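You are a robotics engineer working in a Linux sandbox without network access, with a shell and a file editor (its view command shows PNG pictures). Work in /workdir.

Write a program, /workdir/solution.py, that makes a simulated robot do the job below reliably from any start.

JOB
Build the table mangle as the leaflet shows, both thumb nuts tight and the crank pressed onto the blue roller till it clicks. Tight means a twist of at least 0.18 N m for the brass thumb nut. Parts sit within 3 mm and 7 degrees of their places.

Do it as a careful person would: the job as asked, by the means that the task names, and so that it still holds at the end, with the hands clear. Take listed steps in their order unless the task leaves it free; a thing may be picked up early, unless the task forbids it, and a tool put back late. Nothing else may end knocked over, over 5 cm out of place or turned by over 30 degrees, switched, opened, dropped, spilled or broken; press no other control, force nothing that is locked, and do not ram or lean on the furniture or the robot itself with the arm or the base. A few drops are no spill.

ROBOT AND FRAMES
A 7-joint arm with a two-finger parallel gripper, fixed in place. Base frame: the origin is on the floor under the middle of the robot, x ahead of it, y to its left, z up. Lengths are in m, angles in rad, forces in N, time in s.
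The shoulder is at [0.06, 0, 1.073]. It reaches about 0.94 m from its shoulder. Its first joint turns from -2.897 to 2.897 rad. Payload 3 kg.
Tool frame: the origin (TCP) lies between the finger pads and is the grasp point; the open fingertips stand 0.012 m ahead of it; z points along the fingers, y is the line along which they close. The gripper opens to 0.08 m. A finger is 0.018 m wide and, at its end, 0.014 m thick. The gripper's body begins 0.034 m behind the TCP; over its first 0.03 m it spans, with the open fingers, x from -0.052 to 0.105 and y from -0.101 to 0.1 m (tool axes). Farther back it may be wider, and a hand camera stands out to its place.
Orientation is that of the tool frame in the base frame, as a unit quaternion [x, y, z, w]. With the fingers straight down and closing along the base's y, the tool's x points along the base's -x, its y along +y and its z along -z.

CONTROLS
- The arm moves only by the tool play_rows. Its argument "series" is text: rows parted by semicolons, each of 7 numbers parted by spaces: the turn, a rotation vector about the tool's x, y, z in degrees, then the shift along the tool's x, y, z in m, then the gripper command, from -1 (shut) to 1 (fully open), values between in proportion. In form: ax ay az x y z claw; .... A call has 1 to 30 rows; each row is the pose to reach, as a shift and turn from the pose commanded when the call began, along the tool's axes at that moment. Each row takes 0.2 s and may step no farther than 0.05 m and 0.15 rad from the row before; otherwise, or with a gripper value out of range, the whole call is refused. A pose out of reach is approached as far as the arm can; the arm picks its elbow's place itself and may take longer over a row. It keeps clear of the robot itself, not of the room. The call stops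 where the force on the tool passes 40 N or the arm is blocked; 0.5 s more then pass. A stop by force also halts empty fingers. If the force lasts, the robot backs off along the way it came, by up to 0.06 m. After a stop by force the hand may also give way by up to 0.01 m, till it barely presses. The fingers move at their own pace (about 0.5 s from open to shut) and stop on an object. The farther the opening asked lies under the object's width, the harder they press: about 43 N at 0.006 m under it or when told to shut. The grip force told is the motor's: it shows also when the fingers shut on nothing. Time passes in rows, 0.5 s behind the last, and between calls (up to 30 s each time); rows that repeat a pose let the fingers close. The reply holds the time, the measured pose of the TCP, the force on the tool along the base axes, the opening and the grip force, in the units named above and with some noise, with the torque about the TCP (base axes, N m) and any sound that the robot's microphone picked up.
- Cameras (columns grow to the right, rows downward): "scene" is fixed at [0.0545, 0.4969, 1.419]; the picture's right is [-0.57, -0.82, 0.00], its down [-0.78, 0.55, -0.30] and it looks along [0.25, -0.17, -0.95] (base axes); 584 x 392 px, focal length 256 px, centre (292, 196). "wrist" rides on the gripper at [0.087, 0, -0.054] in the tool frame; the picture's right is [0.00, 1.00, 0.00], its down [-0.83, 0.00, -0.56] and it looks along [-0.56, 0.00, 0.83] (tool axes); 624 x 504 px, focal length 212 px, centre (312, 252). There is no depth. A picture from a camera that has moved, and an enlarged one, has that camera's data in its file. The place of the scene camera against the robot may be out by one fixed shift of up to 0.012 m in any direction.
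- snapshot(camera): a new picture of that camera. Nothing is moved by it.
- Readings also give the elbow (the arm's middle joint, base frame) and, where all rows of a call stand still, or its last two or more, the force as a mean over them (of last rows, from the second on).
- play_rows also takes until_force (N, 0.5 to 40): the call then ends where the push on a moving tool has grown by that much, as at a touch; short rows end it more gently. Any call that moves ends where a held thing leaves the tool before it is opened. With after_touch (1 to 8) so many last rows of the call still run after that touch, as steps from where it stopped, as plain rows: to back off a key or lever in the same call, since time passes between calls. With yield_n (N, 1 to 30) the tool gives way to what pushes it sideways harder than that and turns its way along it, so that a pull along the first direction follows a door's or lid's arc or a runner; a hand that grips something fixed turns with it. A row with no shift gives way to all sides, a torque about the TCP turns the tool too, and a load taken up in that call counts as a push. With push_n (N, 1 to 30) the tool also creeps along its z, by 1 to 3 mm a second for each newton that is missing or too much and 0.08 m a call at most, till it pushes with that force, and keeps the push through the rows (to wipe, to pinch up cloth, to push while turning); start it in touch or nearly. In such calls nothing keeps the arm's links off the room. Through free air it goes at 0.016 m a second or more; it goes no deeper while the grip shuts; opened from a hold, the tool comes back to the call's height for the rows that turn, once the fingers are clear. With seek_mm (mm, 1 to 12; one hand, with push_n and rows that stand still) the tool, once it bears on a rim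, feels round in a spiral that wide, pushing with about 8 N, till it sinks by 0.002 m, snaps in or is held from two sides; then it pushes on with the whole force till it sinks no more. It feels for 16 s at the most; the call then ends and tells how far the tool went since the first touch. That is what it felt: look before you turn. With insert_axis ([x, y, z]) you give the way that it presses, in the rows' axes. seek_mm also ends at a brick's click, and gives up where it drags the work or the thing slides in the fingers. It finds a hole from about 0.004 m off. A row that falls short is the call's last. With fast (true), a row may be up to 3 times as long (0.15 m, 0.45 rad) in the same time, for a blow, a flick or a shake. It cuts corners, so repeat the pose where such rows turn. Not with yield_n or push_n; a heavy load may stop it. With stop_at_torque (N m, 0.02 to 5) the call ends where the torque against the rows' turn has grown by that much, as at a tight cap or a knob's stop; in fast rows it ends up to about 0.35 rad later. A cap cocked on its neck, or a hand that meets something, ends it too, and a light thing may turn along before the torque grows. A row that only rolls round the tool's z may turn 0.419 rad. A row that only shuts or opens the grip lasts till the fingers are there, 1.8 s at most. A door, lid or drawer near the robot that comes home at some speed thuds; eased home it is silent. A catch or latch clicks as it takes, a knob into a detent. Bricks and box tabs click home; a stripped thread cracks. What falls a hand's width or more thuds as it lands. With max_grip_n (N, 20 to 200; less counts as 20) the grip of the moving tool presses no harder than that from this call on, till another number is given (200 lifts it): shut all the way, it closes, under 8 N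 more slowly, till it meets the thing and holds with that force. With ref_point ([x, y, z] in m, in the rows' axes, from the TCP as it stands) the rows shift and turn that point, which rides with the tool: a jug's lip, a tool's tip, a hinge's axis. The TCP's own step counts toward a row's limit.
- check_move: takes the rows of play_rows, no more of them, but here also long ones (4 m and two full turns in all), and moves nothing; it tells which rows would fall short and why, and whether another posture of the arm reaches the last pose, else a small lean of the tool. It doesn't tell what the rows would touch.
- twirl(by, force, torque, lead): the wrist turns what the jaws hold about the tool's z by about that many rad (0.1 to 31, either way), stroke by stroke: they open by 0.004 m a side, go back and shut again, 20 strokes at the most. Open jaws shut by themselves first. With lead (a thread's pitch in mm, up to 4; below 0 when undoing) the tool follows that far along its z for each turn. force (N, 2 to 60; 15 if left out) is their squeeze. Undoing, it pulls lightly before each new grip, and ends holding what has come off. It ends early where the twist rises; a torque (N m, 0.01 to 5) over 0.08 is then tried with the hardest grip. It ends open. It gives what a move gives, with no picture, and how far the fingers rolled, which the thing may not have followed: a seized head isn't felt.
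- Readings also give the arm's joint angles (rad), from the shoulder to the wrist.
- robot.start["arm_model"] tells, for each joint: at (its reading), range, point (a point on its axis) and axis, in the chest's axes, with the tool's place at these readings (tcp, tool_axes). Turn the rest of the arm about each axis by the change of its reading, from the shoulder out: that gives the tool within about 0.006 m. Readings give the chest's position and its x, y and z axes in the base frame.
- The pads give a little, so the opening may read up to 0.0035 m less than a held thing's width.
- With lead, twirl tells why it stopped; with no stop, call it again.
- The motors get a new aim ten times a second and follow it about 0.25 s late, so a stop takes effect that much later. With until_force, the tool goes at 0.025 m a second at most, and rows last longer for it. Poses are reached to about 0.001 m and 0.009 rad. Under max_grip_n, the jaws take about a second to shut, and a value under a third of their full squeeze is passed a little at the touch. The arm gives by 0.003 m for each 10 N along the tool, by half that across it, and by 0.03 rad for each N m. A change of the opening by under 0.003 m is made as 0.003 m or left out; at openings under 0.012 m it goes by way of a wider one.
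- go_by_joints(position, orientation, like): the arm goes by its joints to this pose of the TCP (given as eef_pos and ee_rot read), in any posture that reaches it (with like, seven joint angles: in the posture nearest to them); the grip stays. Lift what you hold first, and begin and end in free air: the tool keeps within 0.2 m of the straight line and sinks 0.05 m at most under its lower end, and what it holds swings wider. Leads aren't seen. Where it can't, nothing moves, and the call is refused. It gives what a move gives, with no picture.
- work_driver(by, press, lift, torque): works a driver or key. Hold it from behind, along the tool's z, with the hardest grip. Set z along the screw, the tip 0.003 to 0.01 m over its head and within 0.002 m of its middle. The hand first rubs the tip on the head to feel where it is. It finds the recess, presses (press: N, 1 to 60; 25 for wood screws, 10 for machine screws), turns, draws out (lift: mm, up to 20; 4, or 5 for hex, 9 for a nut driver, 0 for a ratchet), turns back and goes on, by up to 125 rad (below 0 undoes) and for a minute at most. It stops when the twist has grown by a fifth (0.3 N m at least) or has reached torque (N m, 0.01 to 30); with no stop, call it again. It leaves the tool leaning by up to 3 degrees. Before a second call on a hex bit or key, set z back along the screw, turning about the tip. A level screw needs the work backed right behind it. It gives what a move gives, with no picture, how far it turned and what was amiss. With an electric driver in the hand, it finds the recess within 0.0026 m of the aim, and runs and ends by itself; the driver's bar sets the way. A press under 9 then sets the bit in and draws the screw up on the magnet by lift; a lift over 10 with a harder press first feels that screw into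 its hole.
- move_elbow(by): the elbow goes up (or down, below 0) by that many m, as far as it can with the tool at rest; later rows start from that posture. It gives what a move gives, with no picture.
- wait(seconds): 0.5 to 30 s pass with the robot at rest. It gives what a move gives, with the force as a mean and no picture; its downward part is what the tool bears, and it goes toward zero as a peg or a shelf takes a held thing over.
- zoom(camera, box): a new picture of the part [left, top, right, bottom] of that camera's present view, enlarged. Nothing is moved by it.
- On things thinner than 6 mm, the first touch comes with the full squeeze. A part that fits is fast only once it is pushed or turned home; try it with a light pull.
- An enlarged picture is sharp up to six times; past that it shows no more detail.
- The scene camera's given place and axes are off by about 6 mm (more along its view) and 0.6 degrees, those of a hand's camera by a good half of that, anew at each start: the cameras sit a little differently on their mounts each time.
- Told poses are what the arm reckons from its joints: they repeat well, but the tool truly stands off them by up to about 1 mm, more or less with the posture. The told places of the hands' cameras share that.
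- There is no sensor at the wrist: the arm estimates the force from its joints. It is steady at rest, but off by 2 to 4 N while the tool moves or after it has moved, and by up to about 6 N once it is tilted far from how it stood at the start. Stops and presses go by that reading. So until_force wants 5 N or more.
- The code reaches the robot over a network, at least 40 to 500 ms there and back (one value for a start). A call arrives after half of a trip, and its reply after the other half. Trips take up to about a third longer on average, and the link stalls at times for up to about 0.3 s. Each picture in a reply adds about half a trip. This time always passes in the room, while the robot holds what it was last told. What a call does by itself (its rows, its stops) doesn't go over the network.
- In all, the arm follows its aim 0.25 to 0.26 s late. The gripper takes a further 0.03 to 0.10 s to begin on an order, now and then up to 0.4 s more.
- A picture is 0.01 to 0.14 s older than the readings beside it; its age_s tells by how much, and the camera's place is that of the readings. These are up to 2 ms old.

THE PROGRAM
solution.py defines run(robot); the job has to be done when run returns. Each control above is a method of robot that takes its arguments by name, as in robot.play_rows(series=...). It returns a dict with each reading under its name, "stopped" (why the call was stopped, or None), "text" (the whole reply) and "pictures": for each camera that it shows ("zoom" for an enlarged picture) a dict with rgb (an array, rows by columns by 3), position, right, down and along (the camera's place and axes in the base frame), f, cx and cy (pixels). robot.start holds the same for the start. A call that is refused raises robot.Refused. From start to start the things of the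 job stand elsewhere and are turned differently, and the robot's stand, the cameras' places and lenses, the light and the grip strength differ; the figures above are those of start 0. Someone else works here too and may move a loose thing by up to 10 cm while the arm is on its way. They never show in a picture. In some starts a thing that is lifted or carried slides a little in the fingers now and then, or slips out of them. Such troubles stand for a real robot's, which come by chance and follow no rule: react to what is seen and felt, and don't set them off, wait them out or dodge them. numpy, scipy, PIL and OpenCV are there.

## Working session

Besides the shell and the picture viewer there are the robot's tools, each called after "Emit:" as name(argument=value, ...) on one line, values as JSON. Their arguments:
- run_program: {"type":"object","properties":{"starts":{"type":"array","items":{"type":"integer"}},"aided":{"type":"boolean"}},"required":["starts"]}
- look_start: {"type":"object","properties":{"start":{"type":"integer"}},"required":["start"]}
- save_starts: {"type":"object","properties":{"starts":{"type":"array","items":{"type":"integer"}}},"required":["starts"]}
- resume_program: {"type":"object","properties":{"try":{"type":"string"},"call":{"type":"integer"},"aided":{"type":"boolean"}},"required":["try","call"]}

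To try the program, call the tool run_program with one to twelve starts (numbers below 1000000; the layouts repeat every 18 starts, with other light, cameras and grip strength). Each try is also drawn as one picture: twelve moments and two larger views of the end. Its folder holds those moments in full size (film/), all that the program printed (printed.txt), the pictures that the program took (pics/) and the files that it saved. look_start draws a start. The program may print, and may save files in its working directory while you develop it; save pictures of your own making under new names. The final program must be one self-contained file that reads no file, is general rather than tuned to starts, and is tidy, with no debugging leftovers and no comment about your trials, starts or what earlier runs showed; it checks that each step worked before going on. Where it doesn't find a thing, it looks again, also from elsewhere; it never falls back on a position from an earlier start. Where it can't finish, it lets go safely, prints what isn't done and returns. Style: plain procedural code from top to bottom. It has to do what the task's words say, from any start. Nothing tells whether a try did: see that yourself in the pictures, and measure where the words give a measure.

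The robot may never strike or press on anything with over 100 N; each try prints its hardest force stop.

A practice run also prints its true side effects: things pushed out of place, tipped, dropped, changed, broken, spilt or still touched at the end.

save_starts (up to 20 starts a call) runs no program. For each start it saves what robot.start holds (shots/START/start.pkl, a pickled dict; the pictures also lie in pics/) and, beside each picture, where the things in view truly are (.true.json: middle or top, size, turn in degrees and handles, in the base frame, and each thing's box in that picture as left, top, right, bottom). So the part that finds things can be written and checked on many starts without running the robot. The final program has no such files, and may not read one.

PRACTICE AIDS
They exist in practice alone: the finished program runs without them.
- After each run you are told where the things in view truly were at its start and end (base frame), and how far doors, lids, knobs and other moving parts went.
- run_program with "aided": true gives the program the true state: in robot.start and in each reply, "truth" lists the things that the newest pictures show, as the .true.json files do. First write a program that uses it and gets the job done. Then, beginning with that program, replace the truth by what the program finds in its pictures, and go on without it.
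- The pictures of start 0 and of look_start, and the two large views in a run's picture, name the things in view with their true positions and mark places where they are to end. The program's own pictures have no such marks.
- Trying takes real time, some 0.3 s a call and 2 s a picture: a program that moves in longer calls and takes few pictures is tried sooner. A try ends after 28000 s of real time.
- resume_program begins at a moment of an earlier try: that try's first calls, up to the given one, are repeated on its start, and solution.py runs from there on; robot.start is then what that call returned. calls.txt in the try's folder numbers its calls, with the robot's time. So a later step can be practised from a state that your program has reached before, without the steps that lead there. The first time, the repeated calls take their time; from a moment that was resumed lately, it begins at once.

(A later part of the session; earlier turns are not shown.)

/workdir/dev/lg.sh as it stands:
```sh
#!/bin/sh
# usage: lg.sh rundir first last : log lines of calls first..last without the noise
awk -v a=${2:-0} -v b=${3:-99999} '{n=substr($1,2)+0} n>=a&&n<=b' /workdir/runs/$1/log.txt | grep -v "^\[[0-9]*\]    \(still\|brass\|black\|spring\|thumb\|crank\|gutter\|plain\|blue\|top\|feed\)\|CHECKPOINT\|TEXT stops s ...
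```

```bash
cd /workdir && sh dev/lg.sh 036_start77 430 770 170 | grep -v "feel\|elbow" | head -150
```

```text
[430] SITS black bearing 0.95 [-0.6 -0.7 -0.5] 3.9 truth [-0.3 -0.7 -0. ] T4 frame [0.2 0.1 0.4]
[430] ===== 7 spring
[434] match spring 0.83 [-170.  -62.   12.] lean 0 truth spring T0 [ 1.2 -0.1 -0.2]
[434] grip spring [ 0  0 18] [0. 1. 0.] tilt -15 31.6
[437] hover fit 0.80 [-0.3  0.1 -0.2  0.5  0.  -1.4]
[440] gripped w 17.5 of 17.6 F [ 1.1 -0.9 -0.4] [ 0.   0.  -0.1  0.1 -0.1 -0. ]
[441] in hand 0.80/0.83 w 17.5 [-1.5 -0.   0.7 -0.2 -0.1 -0. ] [-2.2  0.1  1.  -0.4 -1.3  0.1]
[442] seat room 10.2
[443]    TEXT stops so far: 1, the hardest at 40 N | stopped in row 8: the held thing left the tool; the commanded pose is now the measured one
[443] TROUBLE the spring has slipped out of the fingers
[449] frame in survey 0.78 [ 0.   0.4 -0.2  0.  -0.  -0.1]
[449] survey, large done; missing ['spring']
[449] spot [-121. -132.    8.] len 36 area 820 [] ['spring']
[454] match spring 0.64 [-121. -131.    9.] lean 85 truth spring T90 [ 0.4 -0.1  0.6]
[458] match None 0.50 [-304. -215.    5.] None truth feed shelf T0 [ 30.6 -22.5 -23.3]
[458] match None 0.50 [-307. -239.    5.] None truth feed shelf T0 [ 11.6 -37.1 -22.6]
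[458] match None 0.50 [-328. -212.    5.] None truth feed shelf T0 [ 16.   -3.4 -23.3]
[458] match None 0.50 [-331. -236.    5.] None truth feed shelf T0 [ -3.  -18.1 -22.6]
[458] match spring 0.53 [-356. -210.   13.] lean 52 truth feed shelf T0 [ -1.9  18.1 -14.6]
[458] match None 0.50 [-355. -233.    5.] None truth feed shelf T0 [-17.6   1.  -22.5]
[458] match None 0.50 [-376. -206.    5.] None truth feed shelf T0 [-13.3  34.6 -23.2]
[458] match None 0.50 [-379. -230.    5.] None truth feed shelf T0 [-32.3  20.  -22.5]
[458] survey done; missing []
[463] match spring 0.85 [-407. -130.   11.] lean 0 truth spring T0 [ 0.5 -0.4 -0.9]
[463] grip spring [ 0  0 18] [-0.71  0.71  0.  ] tilt 15 31.6
[465] hover fit 0.93 [ 0.5  0.6 -0.   1.  -0.8 -0.9]
[468] gripped w 17.4 of 17.6 F [ 0.9 -0.6  0.1] [-0.1 -0.   0.4 -0.   0.3 -0. ]
[469] in hand 0.85/0.94 w 17.4 [-0.2 -0.   0.1  0.3  0.  -0.4] [ 2.1 -0.  -2.2  0.9 -2.3  0.1]
[470] seat room 10.0
[473] in hand 0.87/0.88 w 17.4 [ 0.  -0.   0.1  0.  -0.1  0. ] [-0.5 -0.2 -0.1  0.3 -2.2  0.1]
[474] frame here 0.84 [-0.1  0.   0.5  0.  -0.  -0. ]
[482] PEG 0.93 0.80 [-0.98  1.06] bearing [ 0.5  0.2 -0. ] coil [-100.5    1.2  131. ]
[487] gripped w 16.7 of 17.6 F [ 1.  -1.5  1. ] [-0.7 -0.4  0.3  0.2  0.2  0.2]
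[489] CENTRE spring -1.0 [ 0.  -0.1  0.9 -0.1  0.4  0.2]
[493] PEG 0.92 0.94 [0.47 0.74] bearing [ 0.6  1.  -0.1] coil [-98.9   3.5 130.8]
[497] SITS spring 0.62 [-0.1  0.6 -0. ] 1.9 truth [ 1.7  2.5 -1. ] T5 frame [ 0.  -0.1  0.1]
[497] ===== 8 spring
[501] match spring 0.69 [-122. -131.    8.] lean 85 truth spring T90 [0.1 0.  0. ]
[501] grip spring [ 0  0 18] [-0.38  0.92  0.  ] tilt -28 31.6
[503] hover fit 0.86 [-0.1  0.5  0.1  0.6  0.8 -0.1]
[505]    TEXT stops so far: 1, the hardest at 40 N | stopped in row 8: the force on the tool changed by as much as was asked; the commanded pose now lies on the row's lin
[506]    TEXT stops so far: 1, the hardest at 40 N | stopped in row 1: the force on the tool changed by as much as was asked; the commanded pose now lies on the row's lin
[508] gripped w 0.0 of 17.6 F [-1.9 -3.1 11.6] [-0.8 -1.8  8.7  0.2 -0.3  0.1]
[509] TROUBLE the jaws did not close on the part as they should
[515] match spring 0.51 [-120. -128.   11.] lean 0 truth spring T90 [ 2.5 -5.5  3.5]
[519] match None 0.50 [-122. -131.    8.] None truth spring T90 [-0.9 -6.5 -0.1]
[526] frame in survey 0.78 [ 0.2  0.2 -0.1  0.  -0.   0.1]
[526] survey, large done; missing ['spring']
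[526] spot [-127. -126.    8.] len 38 area 785 [] ['spring']
[531] match None 0.50 [-127. -126.    8.] None truth spring T90 [-1.3  0.3  0. ]
[535] match None 0.50 [-304. -215.    5.] None truth feed shelf T0 [ 30.6 -22.5 -23.3]
[535] match None 0.50 [-307. -239.    5.] None truth feed shelf T0 [ 11.6 -37.1 -22.6]
[535] match None 0.50 [-328. -212.    5.] None truth feed shelf T0 [ 16.   -3.4 -23.3]
[535] match None 0.50 [-331. -236.    5.] None truth feed shelf T0 [ -3.  -18.1 -22.6]
[535] match spring 0.53 [-354. -210.   13.] lean 52 truth feed shelf T0 [ -0.5  16.1 -14.5]
[535] match None 0.50 [-355. -233.    5.] None truth feed shelf T0 [-17.6   1.  -22.5]
[535] match None 0.50 [-376. -206.    5.] None truth feed shelf T0 [-13.3  34.6 -23.2]
[535] match None 0.50 [-379. -230.    5.] None truth feed shelf T0 [-32.3  20.  -22.5]
[535] survey done; missing []
[540] match None 0.50 [-354. -210.   13.] None truth feed shelf T0 [ -0.5  16.1 -14.5]
[545] match None 0.50 [-354. -210.   13.] None truth feed shelf T0 [ -0.5  16.1 -14.5]
[551] frame in survey 0.83 [ 0.2  0.3 -0.2  0.   0.   0.1]
[551] survey, large done; missing ['spring']
[551] spot [-125. -126.    8.] len 37 area 784 [] ['spring']
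[557] match None 0.50 [-125. -126.    8.] None truth spring T90 [ 0.3 -1.5  0. ]
[561] match None 0.50 [-304. -215.    5.] None truth feed shelf T0 [ 30.6 -22.5 -23.3]
[561] match None 0.50 [-307. -239.    5.] None truth feed shelf T0 [ 11.6 -37.1 -22.6]
[561] match None 0.50 [-328. -212.    5.] None truth feed shelf T0 [ 16.   -3.4 -23.3]
[561] match None 0.50 [-331. -236.    5.] None truth feed shelf T0 [ -3.  -18.1 -22.6]
[561] match None 0.50 [-352. -209.    5.] None truth feed shelf T0 [  1.4  15.6 -23.2]
[561] match None 0.50 [-355. -233.    5.] None truth feed shelf T0 [-17.6   1.  -22.5]
[561] match None 0.50 [-376. -206.    5.] None truth feed shelf T0 [-13.3  34.6 -23.2]
[561] match None 0.50 [-379. -230.    5.] None truth feed shelf T0 [-32.3  20.  -22.5]
[561] survey done; missing ['spring']
[561] TROUBLE no spring was found
[567] frame in survey 0.82 [-0.1  0.4 -0.3  0.1 -0.  -0.1]
[567] survey, large done; missing ['spring']
[567] spot [-124. -127.    8.] len 36 area 811 [] ['spring']
[573] match None 0.50 [-124. -127.    8.] None truth spring T90 [ 0.4 -2.8  0. ]
[577] match None 0.50 [-304. -215.    5.] None truth feed shelf T0 [ 30.6 -22.5 -23.3]
[577] match None 0.50 [-307. -239.    5.] None truth feed shelf T0 [ 11.6 -37.1 -22.6]
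[577] match spring 0.55 [-337. -212.   13.] lean 52 truth feed shelf T0 [ 10.1   3.1 -14.6]
[577] match None 0.50 [-331. -236.    5.] None truth feed shelf T0 [ -3.  -18.1 -22.6]
[577] match None 0.50 [-352. -209.    5.] None truth feed shelf T0 [  1.4  15.6 -23.2]
[577] match None 0.50 [-355. -233.    5.] None truth feed shelf T0 [-17.6   1.  -22.5]
[577] match None 0.50 [-376. -206.    5.] None truth feed shelf T0 [-13.3  34.6 -23.2]
[577] match None 0.50 [-379. -230.    5.] None truth feed shelf T0 [-32.3  20.  -22.5]
[577] survey done; missing []
[582] match None 0.50 [-337. -212.   13.] None truth feed shelf T0 [ 10.1   3.1 -14.6]
[587] match None 0.50 [-337. -212.   13.] None truth feed shelf T0 [ 10.1   3.1 -14.6]
[593] frame in survey 0.82 [ 0.4  0.4 -0.4  0.  -0.1 -0. ]
[593] survey, large done; missing ['spring']
[593] spot [-127. -126.    8.] len 38 area 786 [] ['spring']
[598] match None 0.50 [-127. -126.    8.] None truth spring T90 [-1.5  0.7  0. ]
[603] match None 0.50 [-304. -215.    5.] None truth feed shelf T0 [ 30.6 -22.5 -23.3]
[603] match None 0.50 [-307. -239.    5.] None truth feed shelf T0 [ 11.6 -37.1 -22.6]
[603] match spring 0.59 [-339. -212.   13.] lean 52 truth feed shelf T0 [  8.4   4.9 -14.5]
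[603] match None 0.50 [-331. -236.    5.] None truth feed shelf T0 [ -3.  -18.1 -22.6]
[603] match None 0.50 [-352. -209.    5.] None truth feed shelf T0 [  1.4  15.6 -23.2]
[603] match None 0.50 [-355. -233.    5.] None truth feed shelf T0 [-17.6   1.  -22.5]
[603] match None 0.50 [-376. -206.    5.] None truth feed shelf T0 [-13.3  34.6 -23.2]
[603] match None 0.50 [-379. -230.    5.] None truth feed shelf T0 [-32.3  20.  -22.5]
[603] survey done; missing []
[608] match None 0.50 [-339. -212.   13.] None truth feed shelf T0 [  8.4   4.9 -14.5]
[613] match None 0.50 [-339. -212.   13.] None truth feed shelf T0 [  8.4   4.9 -14.5]
[619] frame in survey 0.82 [-0.3  0.1 -0.   0.  -0.   0. ]
[619] survey, large done; missing ['spring']
[619] spot [-124. -127.    8.] len 37 area 767 [] ['spring']
[625] match None 0.50 [-124. -127.    8.] None truth spring T90 [-0.  -2.4  0. ]
[629] match None 0.50 [-304. -215.    5.] None truth feed shelf T0 [ 30.6 -22.5 -23.3]
[629] match None 0.50 [-307. -239.    5.] None truth feed shelf T0 [ 11.6 -37.1 -22.6]
[629] match None 0.50 [-328. -212.    5.] None truth feed shelf T0 [ 16.   -3.4 -23.3]
[629] match None 0.50 [-331. -236.    5.] None truth feed shelf T0 [ -3.  -18.1 -22.6]
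[629] match None 0.50 [-352. -209.    5.] None truth feed shelf T0 [  1.4  15.6 -23.2]
[629] match None 0.50 [-355. -233.    5.] None truth feed shelf T0 [-17.6   1.  -22.5]
[629] match None 0.50 [-376. -206.    5.] None truth feed shelf T0 [-13.3  34.6 -23.2]
[629] match None 0.50 [-379. -230.    5.] None truth feed shelf T0 [-32.3  20.  -22.5]
[629] survey done; missing ['spring']
[629] TROUBLE no spring was found
[635] frame in survey 0.78 [ 0.  -0.1 -0.6  0.  -0.  -0.1]
[635] survey, large done; missing ['spring']
[635] spot [-123. -128.    8.] len 36 area 800 [] ['spring']
[640] match None 0.50 [-123. -128.    8.] None truth spring T90 [ 0.2 -3.7  0. ]
[645] match None 0.50 [-304. -215.    5.] None truth feed shelf T0 [ 30.6 -22.5 -23.3]
[645] match None 0.50 [-307. -239.    5.] None truth feed shelf T0 [ 11.6 -37.1 -22.6]
[645] match spring 0.60 [-338. -215.   17.] lean 52 truth feed shelf T0 [  6.6   1.7 -10.6]
[645] match None 0.50 [-331. -236.    5.] None truth feed shelf T0 [ -3.  -18.1 -22.6]
[645] match None 0.50 [-352. -209.    5.] None truth feed shelf T0 [  1.4  15.6 -23.2]
[645] match None 0.50 [-355. -233.    5.] None truth feed shelf T0 [-17.6   1.  -22.5]
[645] match None 0.50 [-376. -206.    5.] None truth feed shelf T0 [-13.3  34.6 -23.2]
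[645] match None 0.50 [-379. -230.    5.] None truth feed shelf T0 [-32.3  20.  -22.5]
[645] survey done; missing []
[650] match None 0.50 [-338. -215.   17.] None truth feed shelf T0 [  6.6   1.7 -10.6]
[655] match None 0.50 [-338. -215.   17.] None truth feed shelf T0 [  6.6   1.7 -10.6]
[661] frame in survey 0.81 [ 0.2  0.1 -0.3 -0.  -0.1 -0.1]
[661] survey, large done; missing ['spring']
[661] spot [-127. -127.    8.] len 39 area 789 [] ['spring']
[666] match None 0.50 [-127. -127.    8.] None truth spring T90 [-1.5 -0.3  0. ]
[670] match None 0.50 [-304. -215.    5.] None truth feed shelf T0 [ 30.6 -22.5 -23.3]
[670] match None 0.50 [-307. -239.    5.] None truth feed shelf T0 [ 11.6 -37.1 -22.6]
[670] match None 0.50 [-328. -212.    5.] None truth feed shelf T0 [ 16.   -3.4 -23.3]
[670] match None 0.50 [-331. -236.    5.] None truth feed shelf T0 [ -3.  -18.1 -22.6]
[670] match None 0.50 [-352. -209.    5.] None truth feed shelf T0 [  1.4  15.6 -23.2]
[670] match None 0.50 [-355. -233.    5.] None truth feed shelf T0 [-17.6   1.  -22.5]
[670] match None 0.50 [-376. -206.    5.] None truth feed shelf T0 [-13.3  34.6 -23.2]
[670] match None 0.50 [-379. -230.    5.] None truth feed shelf T0 [-32.3  20.  -22.5]
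[670] survey done; missing ['spring']
[670] TROUBLE no spring was found
[677] frame in survey 0.84 [-0.   0.4 -0.2  0.  -0.   0.2]
[677] survey, large done; missing ['spring']
```

```bash
cd /workdir && sh dev/lg.sh 036_start77 677 770 170 | grep -v "feel\|elbow\|feed shelf" | head -60; ls runs/036_start77/close* | grep png | tr '\n' ' '; cat dev/off.py dev/tile.py
```

```text
[677] frame in survey 0.84 [-0.   0.4 -0.2  0.  -0.   0.2]
[677] survey, large done; missing ['spring']
[677] spot [-124. -127.    8.] len 39 area 790 [] ['spring']
[683] match spring 0.66 [-125. -125.    8.] lean 85 truth spring T90 [ 0.8 -0.5  0.4]
[687] survey done; missing []
[691] match spring 0.59 [-125. -125.    8.] lean 85 truth spring T90 [ 0.6 -0.6 -0.2]
[691] grip spring [ 0  0 18] [0. 1. 0.] tilt 0 31.6
[693] hover fit 0.89 [ 0.8 -0.2  0.  -0.1 -0.3 -0.1]
[696] gripped w 15.7 of 17.6 F [ 0.1 -1.4  0. ] [-0.6 -0.1 -0.2  0.2 -0.2 -0. ]
[697] in hand 0.90/0.92 w 15.7 [-0.8  0.1  0.2  0.  -0.  -0.1] [-4.6 -0.2  0.8 -0.1 -8.2  0.3]
[698] put down spring [-107.88 -150.68   22.96] tilt 58 lean 27
[707] match spring 0.78 [-102. -152.   11.] lean 0 truth spring T180 [ 0.  -0.7 -0.9]
[707] grip spring [ 0  0 18] [0. 1. 0.] tilt 15 31.6
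[709] hover fit 0.88 [ 0.4 -0.1 -0.1 -0.2 -1.  -0.4]
[712] gripped w 17.3 of 17.6 F [ 1.2 -1.8 -1.9] [-1.  -0.4 -0.   0.1 -0.1 -0. ]
[713] in hand 0.80/0.89 w 17.3 [-0.1  0.  -0.2  0.2  0.2  0.1] [  1.2  -0.2  -2.3   0.5 -10.6   0.2]
[714] seat room 9.0
[715]    TEXT heard: thud | stops so far: 1, the hardest at 40 N | stopped in row 10: the held thing left the tool; the commanded pose is now the measured one
[715] TROUBLE the spring has slipped out of the fingers
[721] frame in survey 0.81 [ 0.1  0.  -0.2  0.  -0.  -0.1]
[721] survey, large done; missing ['spring']
[721] spot [ -9. -86.   8.] len 31 area 596 [] ['spring']
[725] match spring 0.69 [-10. -82.   9.] lean 86 truth spring T90 [0.9 0.2 0.8]
[725] survey done; missing []
[729] match spring 0.70 [ -9. -81.   8.] lean 86 truth spring T90 [1.4 0.4 0.3]
[729] grip spring [ 0  0 12] [0. 1. 0.] tilt -30 31.6
[731] hover fit 0.91 [-0.1 -0.1 -0.  -2.3  2.5 -1.1]
[734] gripped w 15.4 of 17.6 F [2.4 0.3 3.1] [-0.3  0.4 -0.   0.2 -0.1 -0.2]
[735] in hand 0.89/0.93 w 15.4 [ 0.5 -0.1 -0.7 -0.2 -0.  -0.3] [-2.9  0.  -0.2  0.2  2.5 -0. ]
[736] put down spring [ -10.63 -159.2    14.42] tilt 52 lean 11
[746] match spring 0.75 [ -18. -153.   11.] lean 0 truth spring T180 [-0.1 -1.  -0.7]
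[746] grip spring [ 0  0 18] [0.71 0.71 0.  ] tilt 15 31.6
[748] hover fit 0.87 [ 0.2 -0.2 -0.  -1.2 -0.6 -0.1]
[751] gripped w 16.4 of 17.6 F [ 0.9 -1.4  0.4] [ 0.3  0.4  0.2  0.1  0.2 -0.1]
[752] in hand 0.78/0.89 w 16.4 [-0.2  0.1  0.   0.  -0.1 -0.2] [-3.6  0.1  0.5 -0.7 -9.2 -0.4]
[753] seat room 9.9
[755] in hand 0.81/0.90 w 16.4 [-0.  0. -0.  0.  0.  0.] [-3.6  0.   4.5  0.6  3.4  0.2]
[756] frame here 0.94 [ 0.1 -0.5  0.3  0.  -0.  -0. ]
[764] PEG 0.93 0.90 [0.45 0.15] bearing [ 0.2 -0.9 -0.1] coil [100.7  -2.6 130.9]
[769] SITS spring 0.69 [ 0.4 -1.3 -0. ] 4.0 truth [ 1.1 -2.1 -0. ] T178 frame [-0.4  0.1  0.4]
[769] ===== 9 top bar
runs/036_start77/close036_0.png runs/036_start77/close036_1.png runs/036_start77/close454_0.png runs/036_start77/close454_1.png runs/036_start77/close458_0.png runs/036_start77/close458_1.png runs/036_start77/close501_0.png runs/036_start77/close501_1.png runs/036_start77/close515_0.png runs/036_start77/close515_1.png runs/036_start77/close519_0.png runs/036_start77/close519_1.png runs/036_start77/close531_0.png runs/036_start77/close531_1.png runs/036_start77/close535_0.png runs/036_start77/close535_1.png runs/036_start77/close540_0.png runs/036_start77/close540_1.png runs/036_start77/close545_0.png runs/036_start77/close545_1.png runs/036_start77/close557_0.png runs/036_start77/close557_1.png runs/036_start77/close561_0.png runs/036_start77/close561_1.png runs/036_start77/close573_0.png runs/036_start77/close573_1.png runs/036_start77/close577_0.png runs/036_start77/close577_1.png runs/036_start77/close582_0.png runs/036_start77/close582_1.png runs/036_start77/close587_0.png runs/036_start77/close587_1.png runs/036_start77/close598_0.png runs/036_start77/close598_1.png runs/036_start77/close603_0.png runs/036_start77/close603_1.png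 runs/036_start77/close608_0.png runs/036_start77/close608_1.png runs/036_start77/close613_0.png runs/036_start77/close613_1.png runs/036_start77/close625_0.png runs/036_start77/close625_1.png runs/036_start77/close629_0.png runs/036_start77/close629_1.png runs/036_start77/close640_0.png runs/036_start77/close640_1.png runs/036_start77/close645_0.png runs/036_start77/close645_1.png runs/036_start77/close650_0.png runs/036_start77/close650_1.png runs/036_start77/close655_0.png runs/036_start77/close655_1.png runs/036_start77/close666_0.png runs/036_start77/close666_1.png runs/036_start77/close670_0.png runs/036_start77/close670_1.png runs/036_start77/close683_0.png runs/036_start77/close683_1.png runs/036_start77/close687_0.png runs/036_start77/close687_1.png runs/036_start77/close691_0.png runs/036_start77/close691_1.png runs/036_start77/close725_0.png runs/036_start77/close725_1.png runs/036_start77/close729_0.png runs/036_start77/close729_1.png import sys,json,glob,os,time,pickle
for f in sorted(glob.glob('/workdir/src/[0-8]*.py')): exec(compile(open(f).read(),f,'exec'))
np.set_printoptions(precision=2,suppress=True,linewidth=190)
_s=pickle.load(open('/workdir/shots/0/start.pkl','rb'))
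state.arm={k:np.array(v) for k,v in _s['arm_model'].items()}; state.arm['chest']=np.array(_s['chest position']); state.shoulder=state.arm['chest']+state.arm['point'][0]
state.mount=np.eye(4); state.focal=212; state.leaflet=[]
def load(n,width=None):
    d=json.load(open(n+'.json')); d['rgb']=cv2.imread(n+'.png')[:,:,::-1].copy()
    state.width=width if width is not None else d.get('width',80); v=as_view(d); v.meta=d; v.name='/'.join(n.split('/')[-2:]); return v
def true_frame(d):
    f=[t for t in json.load(open(d+'/truth.json')) if 'frame' in t['name']][0]
    return pose([*f['centre'][:2],.729])@turn(Z,f['yaw'])@shift(0,9,0)
def use(d):
    state.mount,state.frame=np.load(f'/workdir/dev/cal/{os.path.basename(d)}.npy')
def overlay(v,items,screens=()):
    im=v.rgb[:,:,::-1].copy()
    for shape,T in items:
        Q,px,n=edge_points(shape,T,v,[*v.screens,*screens])
        for p in px: cv2.circle(im,tuple(int(round(x*8)) for x in p-.5),7,(0,255,0),-1,cv2.LINE_AA,3)
    cv2.putText(im,getattr(v,'name',''),(4,16),0,.55,(0,255,255),1); return im
def sheet(ims,cols,sc=1,out='/workdir/dev/t.png'):
    ims=[cv2.resize(i,None,fx=sc,fy=sc,interpolation=cv2.INTER_AREA) for i in ims]
    h=max(i.shape[0] for i in ims); w=max(i.shape[1] for i in ims)
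    ims=[np.pad(i,((0,h-i.shape[0]),(0,w-i.shape[1]),(0,0))) for i in ims]
    while len(ims)%cols: ims.append(ims[0]*0)
    cv2.imwrite(out,np.vstack([np.hstack(ims[i:i+cols]) for i in range(0,len(ims),cols)]))
def g6(A,B): d=gap(A,B); return np.r_[d[:3]/MM,np.degrees(d[3:])]
NAME={'mangle gutter':'gutter','drive roller':'blue roller','coil spring':'spring','mangle top bar':'top bar','brass thumb nut':'thumb nut','black roller crank':'crank'}
def truths(d):
    out=[]
    for t in json.load(open(d+'/truth.json')):
        n=NAME.get(t['name'],t['name'])
        if n in SHAPES: out.append((n,np.array(t['centre']),t))
    return out
def mosaic(d,i):
    a,b=load(f'{d}/survey{i}0'),load(f'{d}/survey{i}1'); f=a.f*.75
    def span(v): return (np.array([[0,0],[624,504]])-v.centre)/v.f
    lo=np.minimum(span(a)[0],span(b)[0]); hi=np.maximum(span(a)[1],span(b)[1]); lo[0]=max(span(a)[0,0],span(b)[0,0]); hi[0]=min(span(a)[1,0],span(b)[1,0])
    size=((hi-lo)*f).astype(int); g=np.stack(np.meshgrid(np.arange(size[0]),np.arange(size[1])),-1)+.5; flat=g/f+lo
    im=sample(a.rgb,flat*a.f+a.centre); pb=flat*b.f+b.centre; m=inside(b,pb,0)&~inside(a,flat*a.f+a.centre,0); im[m]=sample(b.rgb,pb)[m]
    state.width=80; v=as_view(dict(a.meta,rgb=im,f=f,cx=-lo[0]*f,cy=-lo[1]*f)); v.name=f'{d[-2:]}/{i}'; return v
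def log(*a): print(*a)
def restore(f):
    d=pickle.load(open(f,'rb')); d.pop('truth',None)
    for k,v in d.items(): setattr(state,k,[Part(*p) for p in v] if k in('built','loose') else v)
    state.width=state.held.width if state.held else state.opening; state.tool=state.aim
def paths(f):
    for l in open(f):
        q0,aim,ser,q1=json.loads(l); aim=np.array(aim)
        rows=[np.array(r.split(),float) for r in ser.split(';')]
        yield np.array(q0),[aim@pose(r[3:6],Rotation.from_rotvec(np.radians(r[:3])).as_matrix()) for r in rows],np.array(q1)
def seen_log(*a): pass
def show(*a): pass
def keep_views(*a): pass
def built_log(*a): pass
def checkpoint(*a): pass
def zoom_file(run, call):
    zs=[int(l.split()[0]) for l in open(f'{run}/replies.txt') if l.split()[1]=='zoom']
    return sorted(glob.glob(f'{run}/pics/*zoom*.png'),key=lambda f:int(os.path.basename(f).split('_')[0]))[zs.index(call)][:-4]
import sys,cv2,numpy as np
# usage: tile.py out cols scale flip files...
out,cols,sc,flip=sys.argv[1],int(sys.argv[2]),float(sys.argv[3]),int(sys.argv[4])
ims=[]
for f in sys.argv[5:]:
    i=cv2.imread(f)
    if flip: i=i[::-1,::-1].copy()
    i=cv2.resize(i,None,fx=sc,fy=sc,interpolation=cv2.INTER_AREA if sc<1 else cv2.INTER_CUBIC)
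    cv2.putText(i,f.split('/')[-1][:-4],(4,16),0,0.5,(0,255,255),1)
    ims.append(i)
h=max(i.shape[0] for i in ims);w=max(i.shape[1] for i in ims)
rows=(len(ims)+cols-1)//cols
M=np.zeros((rows*h,cols*w,3),np.uint8)
for k,i in enumerate(ims): M[k//cols*h:k//cols*h+i.shape[0],k%cols*w:k%cols*w+i.shape[1]]=i
cv2.imwrite(out,M)
```

```bash
cd /workdir && python dev/tile.py dev/t.png 3 0.8 0 runs/036_start77/s454.jpg runs/036_start77/s501.jpg runs/036_start77/s503.jpg runs/036_start77/s515.jpg runs/036_start77/s531.jpg runs/036_start77/s557.jpg
```

```text
(no output)
```

View /workdir/dev/t.png

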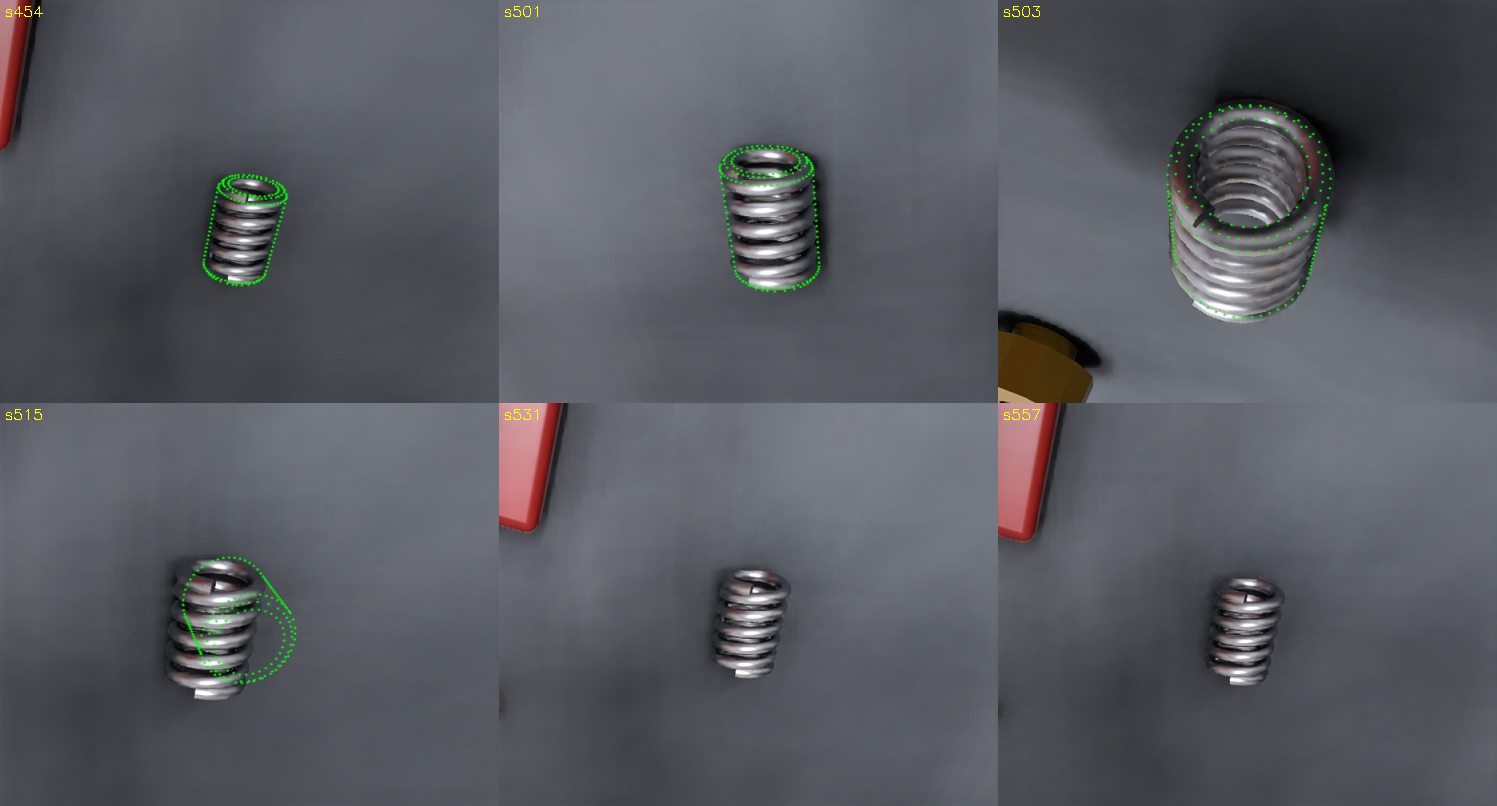

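```bash
cd /workdir && awk '{n=substr($1,2)+0} n>=501&&n<=531' runs/036_start77/log.txt | cut -c1-190 | head -60; awk '$1>=502 && $1<=509' runs/036_start77/replies.txt | cut -c1-420; ls runs/036_start77/cp*; ls dev/*.py
```

```text
[501]    spring False e0.69 c1.00 lean 85 True
[501]    spring True e0.69 c1.00 lean 85 True
[501] match spring 0.69 [-122. -131.    8.] lean 85 truth spring T90 [0.1 0.  0. ]
[501] grip spring [ 0  0 18] [-0.38  0.92  0.  ] tilt -28 31.6
[502]    TEXT stops so far: 1, the hardest at 40 N
[503] hover fit 0.86 [-0.1  0.5  0.1  0.6  0.8 -0.1]
[504]    TEXT stops so far: 1, the hardest at 40 N
[505]    TEXT stops so far: 1, the hardest at 40 N | stopped in row 8: the force on the tool changed by as much as was asked; the commanded pose now lies on the row's line, as far along as t
[505] feel 30.0 left 3.6 F [-0.2 -2.4  1.9] stopped in row 8: the force on the tool  [ 1.  -1.7  3.2  0.   0.   0.1]
[506]    TEXT stops so far: 1, the hardest at 40 N | stopped in row 1: the force on the tool changed by as much as was asked; the commanded pose now lies on the row's line, as far along as t
[506] feel 3.6 left 3.6 F [-0.5 -1.1  1.5] stopped in row 1: the force on the tool  [ 0.9 -1.4  3.2  0.   0.   0.1]
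[507]    TEXT stops so far: 1, the hardest at 40 N
[508]    TEXT stops so far: 1, the hardest at 40 N
[508] gripped w 0.0 of 17.6 F [-1.9 -3.1 11.6] [-0.8 -1.8  8.7  0.2 -0.3  0.1]
[509]    TEXT stops so far: 1, the hardest at 40 N
[509] TROUBLE the jaws did not close on the part as they should
[509] CHECKPOINT cpu 303
[510]    TEXT stops so far: 1, the hardest at 40 N
[511]    TEXT stops so far: 1, the hardest at 40 N
[511] elbow 0.052 [ 0.76  0.56  0.3   2.17  1.35  0.4  -2.94] [-0.1  0.1 -0.2  0.3  0.3  0.2]
[512]    TEXT stops so far: 1, the hardest at 40 N
[514]    TEXT stops so far: 1, the hardest at 40 N
[515]    spring False e0.51 c1.00 lean 0 True
[515]    spring True e0.61 c1.00 lean 27 False
[515] match spring 0.51 [-120. -128.   11.] lean 0 truth spring T90 [ 2.5 -5.5  3.5]
[516]    TEXT stops so far: 1, the hardest at 40 N
[518]    TEXT stops so far: 1, the hardest at 40 N
[519]    spring False e0.38 c1.00 lean 0 True
[519]    spring True e0.58 c1.00 lean 73 False
[519] match None 0.50 [-122. -131.    8.] None truth spring T90 [-0.9 -6.5 -0.1]
[520]    TEXT stops so far: 1, the hardest at 40 N
[521]    TEXT stops so far: 1, the hardest at 40 N
[523]    TEXT stops so far: 1, the hardest at 40 N
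[525]    TEXT stops so far: 1, the hardest at 40 N
[526] frame in survey 0.78 [ 0.2  0.2 -0.1  0.  -0.   0.1]
[526]    still top bar 0.95 1.00 0.2
[526]    still feed shelf 0.94 1.00 0.3
[526]    still crank 0.89 1.00 0.6
[526]    still thumb nut 0.96 1.00 4.2
[526]    still thumb nut 0.87 1.00 3.9
[526] survey, large done; missing ['spring']
[526] spot [-127. -126.    8.] len 38 area 785 [] ['spring']
[527]    TEXT stops so far: 1, the hardest at 40 N
[528]    TEXT stops so far: 1, the hardest at 40 N
[530]    TEXT stops so far: 1, the hardest at 40 N
[531]    spring False e0.48 c1.00 lean 0 True
[531]    spring True e0.61 c1.00 lean 47 False
[531] match None 0.50 [-127. -126.    8.] None truth spring T90 [-1.3  0.3  0. ]
502 play_rows {} t: 961.7 | eef_pos: [0.3165, 0.5024, 0.7862] | ee_rot: [0.926, -0.225, -0.197, -0.231] | ft_force: [0.5, -1.1, -0.6] | ft_torque: [0.32, 0.06, 0.02] | grip_width: 0.0317 | finger_force: 0.1 | joint angles: [0.168, 0.792, 0.848, 2.292, 0.408, 0.051, -2.293] | elbow: [0.3089, 0.105, 1.2561] | joints allow a turn about the tool's z of: [4.887, -2.618] | chest position: [-0.0001, 0.0, 1.0731] | chest axe
503 zoom {'camera': 'wrist', 'box': [264, 200, 368, 284]} 
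504 play_rows {} t: 962.8 | eef_pos: [0.3184, 0.505, 0.7789] | ee_rot: [0.923, -0.225, -0.204, -0.237] | ft_force: [0.2, -1.8, -1.7] | ft_torque: [0.43, 0.03, -0.05] | grip_width: 0.0317 | finger_force: 0.0 | joint angles: [0.157, 0.834, 0.85, 2.274, 0.398, 0.047, -2.309] | elbow: [0.3172, 0.104, 1.2451] | joints allow a turn about the tool's z of: [4.887, -2.618] | chest position: [-0.0001, 0.0, 1.0731] | chest axes
505 play_rows {'until_force': 8} t: 965.2 | eef_pos: [0.3237, 0.5121, 0.7539] | ee_rot: [0.923, -0.224, -0.205, -0.236] | ft_force: [-0.2, -2.4, 1.9] | ft_torque: [0.2, -0.09, 0.05] | grip_width: 0.0317 | finger_force: 0.1 | joint angles: [0.201, 0.904, 0.805, 2.215, 0.37, 0.033, -2.316] | elbow: [0.3261, 0.115, 1.223] | joints allow a turn about the tool's z of: [5.061, -2.443] | chest position: [-0.0001, 0.0, 1.073
506 play_rows {'until_force': 8} t: 966.2 | eef_pos: [0.3238, 0.5123, 0.7539] | ee_rot: [0.923, -0.224, -0.205, -0.236] | ft_force: [-0.5, -1.1, 1.5] | ft_torque: [0.27, -0.1, -0.07] | grip_width: 0.0318 | finger_force: 0.0 | joint angles: [0.201, 0.904, 0.803, 2.213, 0.368, 0.035, -2.314] | elbow: [0.3261, 0.115, 1.223] | joints allow a turn about the tool's z of: [5.061, -2.443] | chest position: [-0.0001, 0.0, 1.0
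507 play_rows {} t: 967.2 | eef_pos: [0.3227, 0.5126, 0.7549] | ee_rot: [0.923, -0.225, -0.204, -0.237] | ft_force: [-0.4, -1.0, 1.4] | ft_torque: [0.24, -0.07, -0.05] | grip_width: 0.0317 | finger_force: 0.0 | joint angles: [0.199, 0.904, 0.808, 2.218, 0.368, 0.031, -2.314] | elbow: [0.3259, 0.114, 1.2239] | joints allow a turn about the tool's z of: [5.061, -2.443] | chest position: [-0.0001, 0.0, 1.0731] | chest a
508 play_rows {} t: 968.1 | eef_pos: [0.3234, 0.5122, 0.7594] | ee_rot: [0.923, -0.223, -0.203, -0.238] | ft_force: [-1.9, -3.1, 11.6] | mean force: [-1.58, -2.52, 8.27] | ft_torque: [0.25, -0.03, -0.06] | grip_width: 0.0 | finger_force: 19.5 | joint angles: [0.194, 0.894, 0.813, 2.224, 0.368, 0.033, -2.313] | elbow: [0.3251, 0.1131, 1.2271] | joints allow a turn about the tool's z of: [5.061, -2.443] | chest positio
509 play_rows {} t: 969.6 | eef_pos: [0.3233, 0.5122, 0.7586] | ee_rot: [0.923, -0.223, -0.203, -0.238] | ft_force: [0.5, -1.4, -0.3] | mean force: [0.58, -1.31, -0.17] | ft_torque: [0.36, -0.02, 0.01] | grip_width: 0.032 | finger_force: 0.1 | joint angles: [0.192, 0.895, 0.813, 2.224, 0.367, 0.031, -2.313] | elbow: [0.3249, 0.1129, 1.2261] | joints allow a turn about the tool's z of: [5.061, -2.443] | chest position
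runs/036_start77/cp012.pkl
runs/036_start77/cp018.pkl
runs/036_start77/cp036.pkl
runs/036_start77/cp076.pkl
runs/036_start77/cp085.pkl
runs/036_start77/cp1007.pkl
runs/036_start77/cp1012.pkl
runs/036_start77/cp1016.pkl
runs/036_start77/cp124.pkl
runs/036_start77/cp151.pkl
runs/036_start77/cp178.pkl
runs/036_start77/cp210.pkl
runs/036_start77/cp242.pkl
runs/036_start77/cp271.pkl
runs/036_start77/cp302.pkl
runs/036_start77/cp319.pkl
runs/036_start77/cp330.pkl
runs/036_start77/cp340.pkl
runs/036_start77/cp350.pkl
runs/036_start77/cp365.pkl
runs/036_start77/cp367.pkl
runs/036_start77/cp392.pkl
runs/036_start77/cp394.pkl
runs/036_start77/cp430.pkl
runs/036_start77/cp443.pkl
runs/036_start77/cp449.pkl
runs/036_start77/cp454.pkl
runs/036_start77/cp458.pkl
runs/036_start77/cp497.pkl
runs/036_start77/cp501.pkl
runs/036_start77/cp509.pkl
runs/036_start77/cp515.pkl
runs/036_start77/cp519.pkl
runs/036_start77/cp526.pkl
runs/036_start77/cp531.pkl
runs/036_start77/cp535.pkl
runs/036_start77/cp540.pkl
runs/036_start77/cp545.pkl
runs/036_start77/cp551.pkl
runs/036_start77/cp557.pkl
runs/036_start77/cp561.pkl
runs/036_start77/cp567.pkl
runs/036_start77/cp573.pkl
runs/036_start77/cp577.pkl
runs/036_start77/cp582.pkl
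runs/036_start77/cp587.pkl
runs/036_start77/cp593.pkl
runs/036_start77/cp598.pkl
runs/036_start77/cp603.pkl
runs/036_start77/cp608.pkl
runs/036_start77/cp613.pkl
runs/036_start77/cp619.pkl
runs/036_start77/cp625.pkl
runs/036_start77/cp629.pkl
runs/036_start77/cp635.pkl
runs/036_start77/cp640.pkl
runs/036_start77/cp645.pkl
runs/036_start77/cp650.pkl
runs/036_start77/cp655.pkl
runs/036_start77/cp661.pkl
runs/036_start77/cp666.pkl
runs/036_start77/cp670.pkl
runs/036_start77/cp677.pkl
runs/036_start77/cp683.pkl
runs/036_start77/cp687.pkl
runs/036_start77/cp691.pkl
runs/036_start77/cp715.pkl
runs/036_start77/cp721.pkl
runs/036_start77/cp725.pkl
runs/036_start77/cp729.pkl
runs/036_start77/cp769.pkl
runs/036_start77/cp803.pkl
runs/036_start77/cp841.pkl
runs/036_start77/cp884.pkl
runs/036_start77/cp920.pkl
dev/a1.py
dev/a2.py
dev/devlib.py
dev/ed.py
dev/k1.py
dev/k2.py
dev/k3.py
dev/k4.py
dev/k5.py
dev/kin.py
dev/lay.py
dev/lib0.py
dev/m_fing.py
dev/m_frame.py
dev/m_parts.py
dev/meas.py
dev/mont.py
dev/o1.py
dev/o2.py
dev/o3.py
dev/o_c11.py
dev/o_cal.py
dev/o_close.py
dev/o_dbg.py
dev/o_gut.py
dev/o_gut2.py
dev/o_gut3.py
dev/o_gut4.py
dev/o_gut5.py
dev/o_head.py
dev/o_leaf.py
dev/o_leaf2.py
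dev/o_m.py
dev/o_mask.py
dev/o_pd.py
dev/o_peg.py
dev/o_spots.py
dev/o_sur.py
dev/o_wall.py
dev/o_way.py
dev/off.py
dev/rect.py
dev/sh.py
dev/t_aided.py
dev/t_collect.py
dev/t_probe.py
dev/t_shake.py
dev/t_x.py
dev/tile.py
```

```bash
cd /workdir && cat dev/o_close.py; ls data/; ls data/29 | head -50; grep -l "spring T9\|spring T[4-8]" runs/*/log.txt; for d in runs/0[23]*_*; do [ -f $d/log.txt ] && grep "match.*truth spring" $d/log.txt | while read l; do c=$(echo "$l" | sed 's/^\[\([0-9]*\)\].*/\1/'); f=$(printf "%s/close%03d_0.png" $d $c); [ -f $f ] && echo "$(basename $d) $l"; done; done | cut -c1-130
```

```text
exec(open('/workdir/dev/off.py').read())
state.debug=0; rng=np.random.default_rng(0); R={}; ims=[]
want=sys.argv[1].split(',')
for d in sorted(glob.glob('data/*')):
    use(d); state.grey=board_colour(mosaic(d,1))
    for f in sorted(glob.glob(d+'/close*.json')):
        v=load(f[:-5]); t=v.meta['truth']; n=NAME.get(t['name'],t['name'])
        if not any(w in n for w in want) or t['tilt'] not in (0,89) and not('roller' in n): continue
        c=np.array(t['centre']); spot=c+np.r_[rng.normal(0,.003,2),0]
        G=search(SHAPES[n],[resting(n,T,spot) for T in usual_turns(n)],v,1 if n in SMALL else 2,10,3)
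        if not G: continue
        T,sh,H=best_fit(SHAPES[n],G,[v],trust((6,6,.3),(.1,.1,8)) if n!='crank' else trust((6,6,1),(3,3,8)),(3,2.5,2,1.5,1,.7,.5,.5),[(FRAME,state.frame)])
        e=(apply(T,middle_of(n))-c)/MM; R.setdefault(n,[]).append((sh,colour_share(n,v,T),np.linalg.norm(e[:2]),e[2]))
        ims.append((n,sh,overlay(v,[(SHAPES[n],T)])))
for n,r in R.items():
    r=np.array(r); print('%-14s'%n,len(r),'share',np.percentile(r[:,0],[0,10,50,100]),'col',np.percentile(r[:,1],[0,10,50]),'exy',np.percentile(r[:,2],[50,90,100]),'ez',np.percentile(r[:,3],[0,50,100]))
out=[]
for n in R:
    L=sorted([x for x in ims if x[0]==n],key=lambda x:x[1]); out+=[L[0][2],L[1][2],L[len(L)//2][2]]
sheet(out,3,1)
runs/028_start11/log.txt
runs/029_start11/log.txt
runs/029_start3/log.txt
runs/033_start65/log.txt
runs/035_start83/log.txt
runs/036_start72/log.txt
runs/036_start77/log.txt
runs/036_start83/log.txt
027_start0 [59] match None 0.55 [-174.  -60.    8.] None truth spring T0 [-1.4  3.4 -4. ]
027_start0 [108] match None 0.55 [-168.  -60.    8.] None truth spring T0 [ 3.  -1.5 -4. ]
027_start0 [152] match None 0.55 [-179.  -55.    8.] None truth spring T0 [-1.4 10.2 -4. ]
027_start0 [187] match None 0.55 [-170.  -61.    8.] None truth spring T0 [ 1.2 -0.5 -4. ]
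027_start0 [209] match None 0.55 [-168.  -61.    8.] None truth spring T0 [ 2.7 -1.5 -4. ]
027_start0 [236] match None 0.55 [-174.  -61.    8.] None truth spring T0 [-1.4  2.6 -4. ]
027_start0 [258] match None 0.55 [-170.  -61.    8.] None truth spring T0 [ 1.4 -0.1 -4. ]
027_start0 [276] match None 0.55 [-173.  -61.    8.] None truth spring T0 [-1.4  1.8 -4. ]
027_start0 [302] match None 0.55 [-174.  -60.    8.] None truth spring T0 [-1.4  2.9 -4. ]
027_start0 [320] match None 0.55 [-169.  -61.    8.] None truth spring T0 [ 1.7 -0.7 -4. ]
027_start0 [346] match None 0.55 [-168.  -60.    8.] None truth spring T0 [ 2.7 -1.  -4. ]
027_start2 [54] match None 0.55 [-177.  -59.    8.] None truth spring T0 [ 2.2  8.2 -3.9]
027_start2 [105] match None 0.55 [-169.  -58.    8.] None truth spring T0 [ 3.1  0.2 -3.9]
027_start2 [150] match None 0.55 [-178.  -59.    8.] None truth spring T0 [ 2.2  8.5 -3.9]
027_start2 [172] match None 0.55 [-178.  -59.    8.] None truth spring T0 [ 2.6  8.4 -3.9]
027_start2 [204] match None 0.55 [-169.  -61.    8.] None truth spring T0 [ 0.7 -0.1 -3.9]
027_start2 [230] match None 0.55 [-178.  -59.    8.] None truth spring T0 [ 2.   9.2 -3.9]
027_start2 [252] match None 0.55 [-176.  -60.    8.] None truth spring T0 [ 1.9  6.9 -3.9]
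027_start2 [279] match None 0.55 [-176.  -56.    8.] None truth spring T0 [ 5.5  7.1 -3.9]
027_start2 [306] match None 0.55 [-183.  -61.    8.] None truth spring T0 [ 0.4 14.1 -3.9]
027_start2 [328] match None 0.55 [-176.  -60.    8.] None truth spring T0 [ 1.6  6.3 -3.9]
027_start3 [54] match None 0.55 [-173.  -62.    8.] None truth spring T0 [-0.4  1.5 -3.9]
027_start3 [179] match None 0.55 [-173.  -59.    8.] None truth spring T0 [ 1.5  3.9 -3.9]
027_start3 [201] match None 0.55 [-168.  -61.    8.] None truth spring T0 [ 3.6 -1.  -3.9]
027_start3 [219] match None 0.55 [-167.  -61.    8.] None truth spring T0 [ 4.6 -1.9 -3.9]
027_start3 [241] match None 0.55 [-173.  -61.    8.] None truth spring T0 [ 0.5  2.4 -3.9]
027_start3 [263] match None 0.55 [-168.  -61.    8.] None truth spring T0 [ 4.  -1.3 -3.9]
027_start3 [285] match None 0.55 [-167.  -61.    8.] None truth spring T0 [ 4.5 -2.3 -3.9]
028_start0 [30] match spring 0.61 [-376. -202.   12.] lean 0 truth spring T0 [-0.5  0.2 -0.2]
028_start11 [31] match spring 0.55 [-333. -297.   -1.] lean 88 truth spring T90 [ 0.1 -0.2  0.7]
028_start2 [38] match spring 0.65 [-212. -154.   11.] lean 0 truth spring T0 [-0.4  0.4 -0.4]
028_start2 [54] match spring 0.68 [-169.  -62.   12.] lean 0 truth spring T0 [-0.7  0.2 -0.2]
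028_start3 [38] match spring 0.64 [-207. -169.   12.] lean 0 truth spring T0 [ 0.6  0.2 -0.2]
029_start11 [31] match None 0.50 [-333. -296.   -1.] None truth spring T90 [ 1.  -0.9  0.3]
029_start11 [84] match None 0.50 [-335. -296.   -1.] None truth spring T90 [2.1 0.6 0.3]
029_start11 [116] match None 0.50 [-330. -296.   -1.] None truth spring T90 [-1.3 -2.8  0.3]
029_start11 [138] match None 0.50 [-332. -296.   -1.] None truth spring T90 [ 0.3 -1.5  0.3]
029_start11 [165] match None 0.50 [-334. -296.   -1.] None truth spring T90 [ 1.9 -0.   0.3]
029_start11 [197] match spring 0.52 [-333. -297.    0.] lean 76 truth spring T90 [ 0.2 -0.9  1.5]
029_start3 [38] match spring 0.68 [-207. -169.   12.] lean 0 truth spring T0 [ 0.5 -0.1 -0.4]
029_start3 [366] match None 0.50 [100.  -2. 119.] None truth spring T5 [ 2.4  0.8 -3.2]
029_start3 [371] match None 0.50 [100.  -2. 119.] None truth spring T5 [ 2.4  0.8 -3.2]
030_start14 [46] match spring 0.64 [-284. -272.   12.] lean 0 truth spring T0 [-0.6 -0.8 -0.2]
030_start4 [42] match spring 0.51 [-208. -282.   11.] lean 0 truth spring T0 [-1.7  1.  -0.9]
030_start7 [38] match None 0.50 [-378. -234.    8.] None truth spring T0 [-1.1  2.1 -3.7]
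033_start58 [54] match spring 0.67 [-170.  -62.   12.] lean 0 truth spring T0 [ 1.6  0.  -1.4]
033_start58 [368] match spring 0.68 [-171.  -63.   11.] lean 0 truth spring T0 [ 0.   0.4 -2.3]
033_start61 [38] match spring 0.67 [-376. -233.   12.] lean 0 truth spring T0 [ 0.4 -0.3  0. ]
033_start65 [31] match spring 0.67 [-332. -299.   -0.] lean 76 truth spring T90 [ 0.5 -0.1  0.5]
033_start68 [23] match None 0.50 [-282. -303.   -1.] None truth spring T0 [-20.3 -28.8 -12.7]
033_start68 [248] match None 0.50 [-285. -304.   -1.] None truth spring T0 [-23.  -27.  -12.7]
033_start68 [301] match None 0.50 [-313. -265.    8.] None truth spring T0 [-16.1  20.5  -3.7]
033_start68 [407] match None 0.50 [-288. -303.   -1.] None truth spring T0 [-24.8 -24.9 -12.7]
033_start68 [469] match None 0.50 [-316. -303.   -1.] None truth spring T0 [-44.6  -5.5 -12.7]
033_start68 [505] match None 0.50 [-268. -304.   -1.] None truth spring T0 [-10.9 -39.  -12.7]
033_start68 [543] match None 0.50 [-268. -304.   -1.] None truth spring T0 [-10.5 -39.3 -12.7]
033_start68 [585] match None 0.50 [-244. -304.   -1.] None truth spring T0 [  6.8 -55.2 -12.7]
033_start68 [666] match None 0.50 [-259. -304.   -1.] None truth spring T0 [ -4.2 -45.3 -12.7]
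033_start68 [706] match None 0.50 [-267. -304.   -1.] None truth spring T0 [ -9.9 -39.7 -12.7]
033_start68 [736] match None 0.50 [-276. -303.   -1.] None truth spring T0 [-15.9 -32.8 -12.7]
033_start68 [767] match None 0.50 [-256. -304.   -1.] None truth spring T0 [ -2.2 -47.4 -12.7]
033_start68 [810] match None 0.50 [-302. -303.   -1.] None truth spring T0 [-35.  -14.9 -12.7]
033_start68 [845] match None 0.50 [-236. -304.   -1.] None truth spring T0 [ 12.1 -60.8 -12.7]
033_start68 [880] match None 0.50 [-293. -304.   -1.] None truth spring T0 [-28.6 -21.6 -12.7]
033_start68 [924] match None 0.50 [-292. -304.   -1.] None truth spring T0 [-28.2 -22.1 -12.7]
035_start74 [46] match spring 0.69 [-213. -155.   12.] lean 0 truth spring T0 [-1.   1.4 -0.6]
035_start74 [54] match None 0.50 [-182. -228.    8.] None truth spring T0 [-74.3 -29.8  -4.3]
036_start72 [362] match spring 0.69 [ -78. -142.    9.] lean 80 truth spring T90 [-0.9 -1.2  1.1]
036_start77 [454] match spring 0.64 [-121. -131.    9.] lean 85 truth spring T90 [ 0.4 -0.1  0.6]
036_start77 [501] match spring 0.69 [-122. -131.    8.] lean 85 truth spring T90 [0.1 0.  0. ]
036_start77 [515] match spring 0.51 [-120. -128.   11.] lean 0 truth spring T90 [ 2.5 -5.5  3.5]
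036_start77 [519] match None 0.50 [-122. -131.    8.] None truth spring T90 [-0.9 -6.5 -0.1]
036_start77 [531] match None 0.50 [-127. -126.    8.] None truth spring T90 [-1.3  0.3  0. ]
036_start77 [557] match None 0.50 [-125. -126.    8.] None truth spring T90 [ 0.3 -1.5  0. ]
036_start77 [573] match None 0.50 [-124. -127.    8.] None truth spring T90 [ 0.4 -2.8  0. ]
036_start77 [598] match None 0.50 [-127. -126.    8.] None truth spring T90 [-1.5  0.7  0. ]
036_start77 [625] match None 0.50 [-124. -127.    8.] None truth spring T90 [-0.  -2.4  0. ]
036_start77 [640] match None 0.50 [-123. -128.    8.] None truth spring T90 [ 0.2 -3.7  0. ]
036_start77 [666] match None 0.50 [-127. -127.    8.] None truth spring T90 [-1.5 -0.3  0. ]
036_start77 [683] match spring 0.66 [-125. -125.    8.] lean 85 truth spring T90 [ 0.8 -0.5  0.4]
036_start77 [691] match spring 0.59 [-125. -125.    8.] lean 85 truth spring T90 [ 0.6 -0.6 -0.2]
036_start77 [725] match spring 0.69 [-10. -82.   9.] lean 86 truth spring T90 [0.9 0.2 0.8]
036_start77 [729] match spring 0.70 [ -9. -81.   8.] lean 86 truth spring T90 [1.4 0.4 0.3]
036_start83 [469] match spring 0.69 [ -25. -158.   11.] lean 0 truth spring T0 [-0.5  0.7 -0.9]ls: cannot access 'data/': No such file or directory
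ls: cannot access 'data/29': No such file or directory
```

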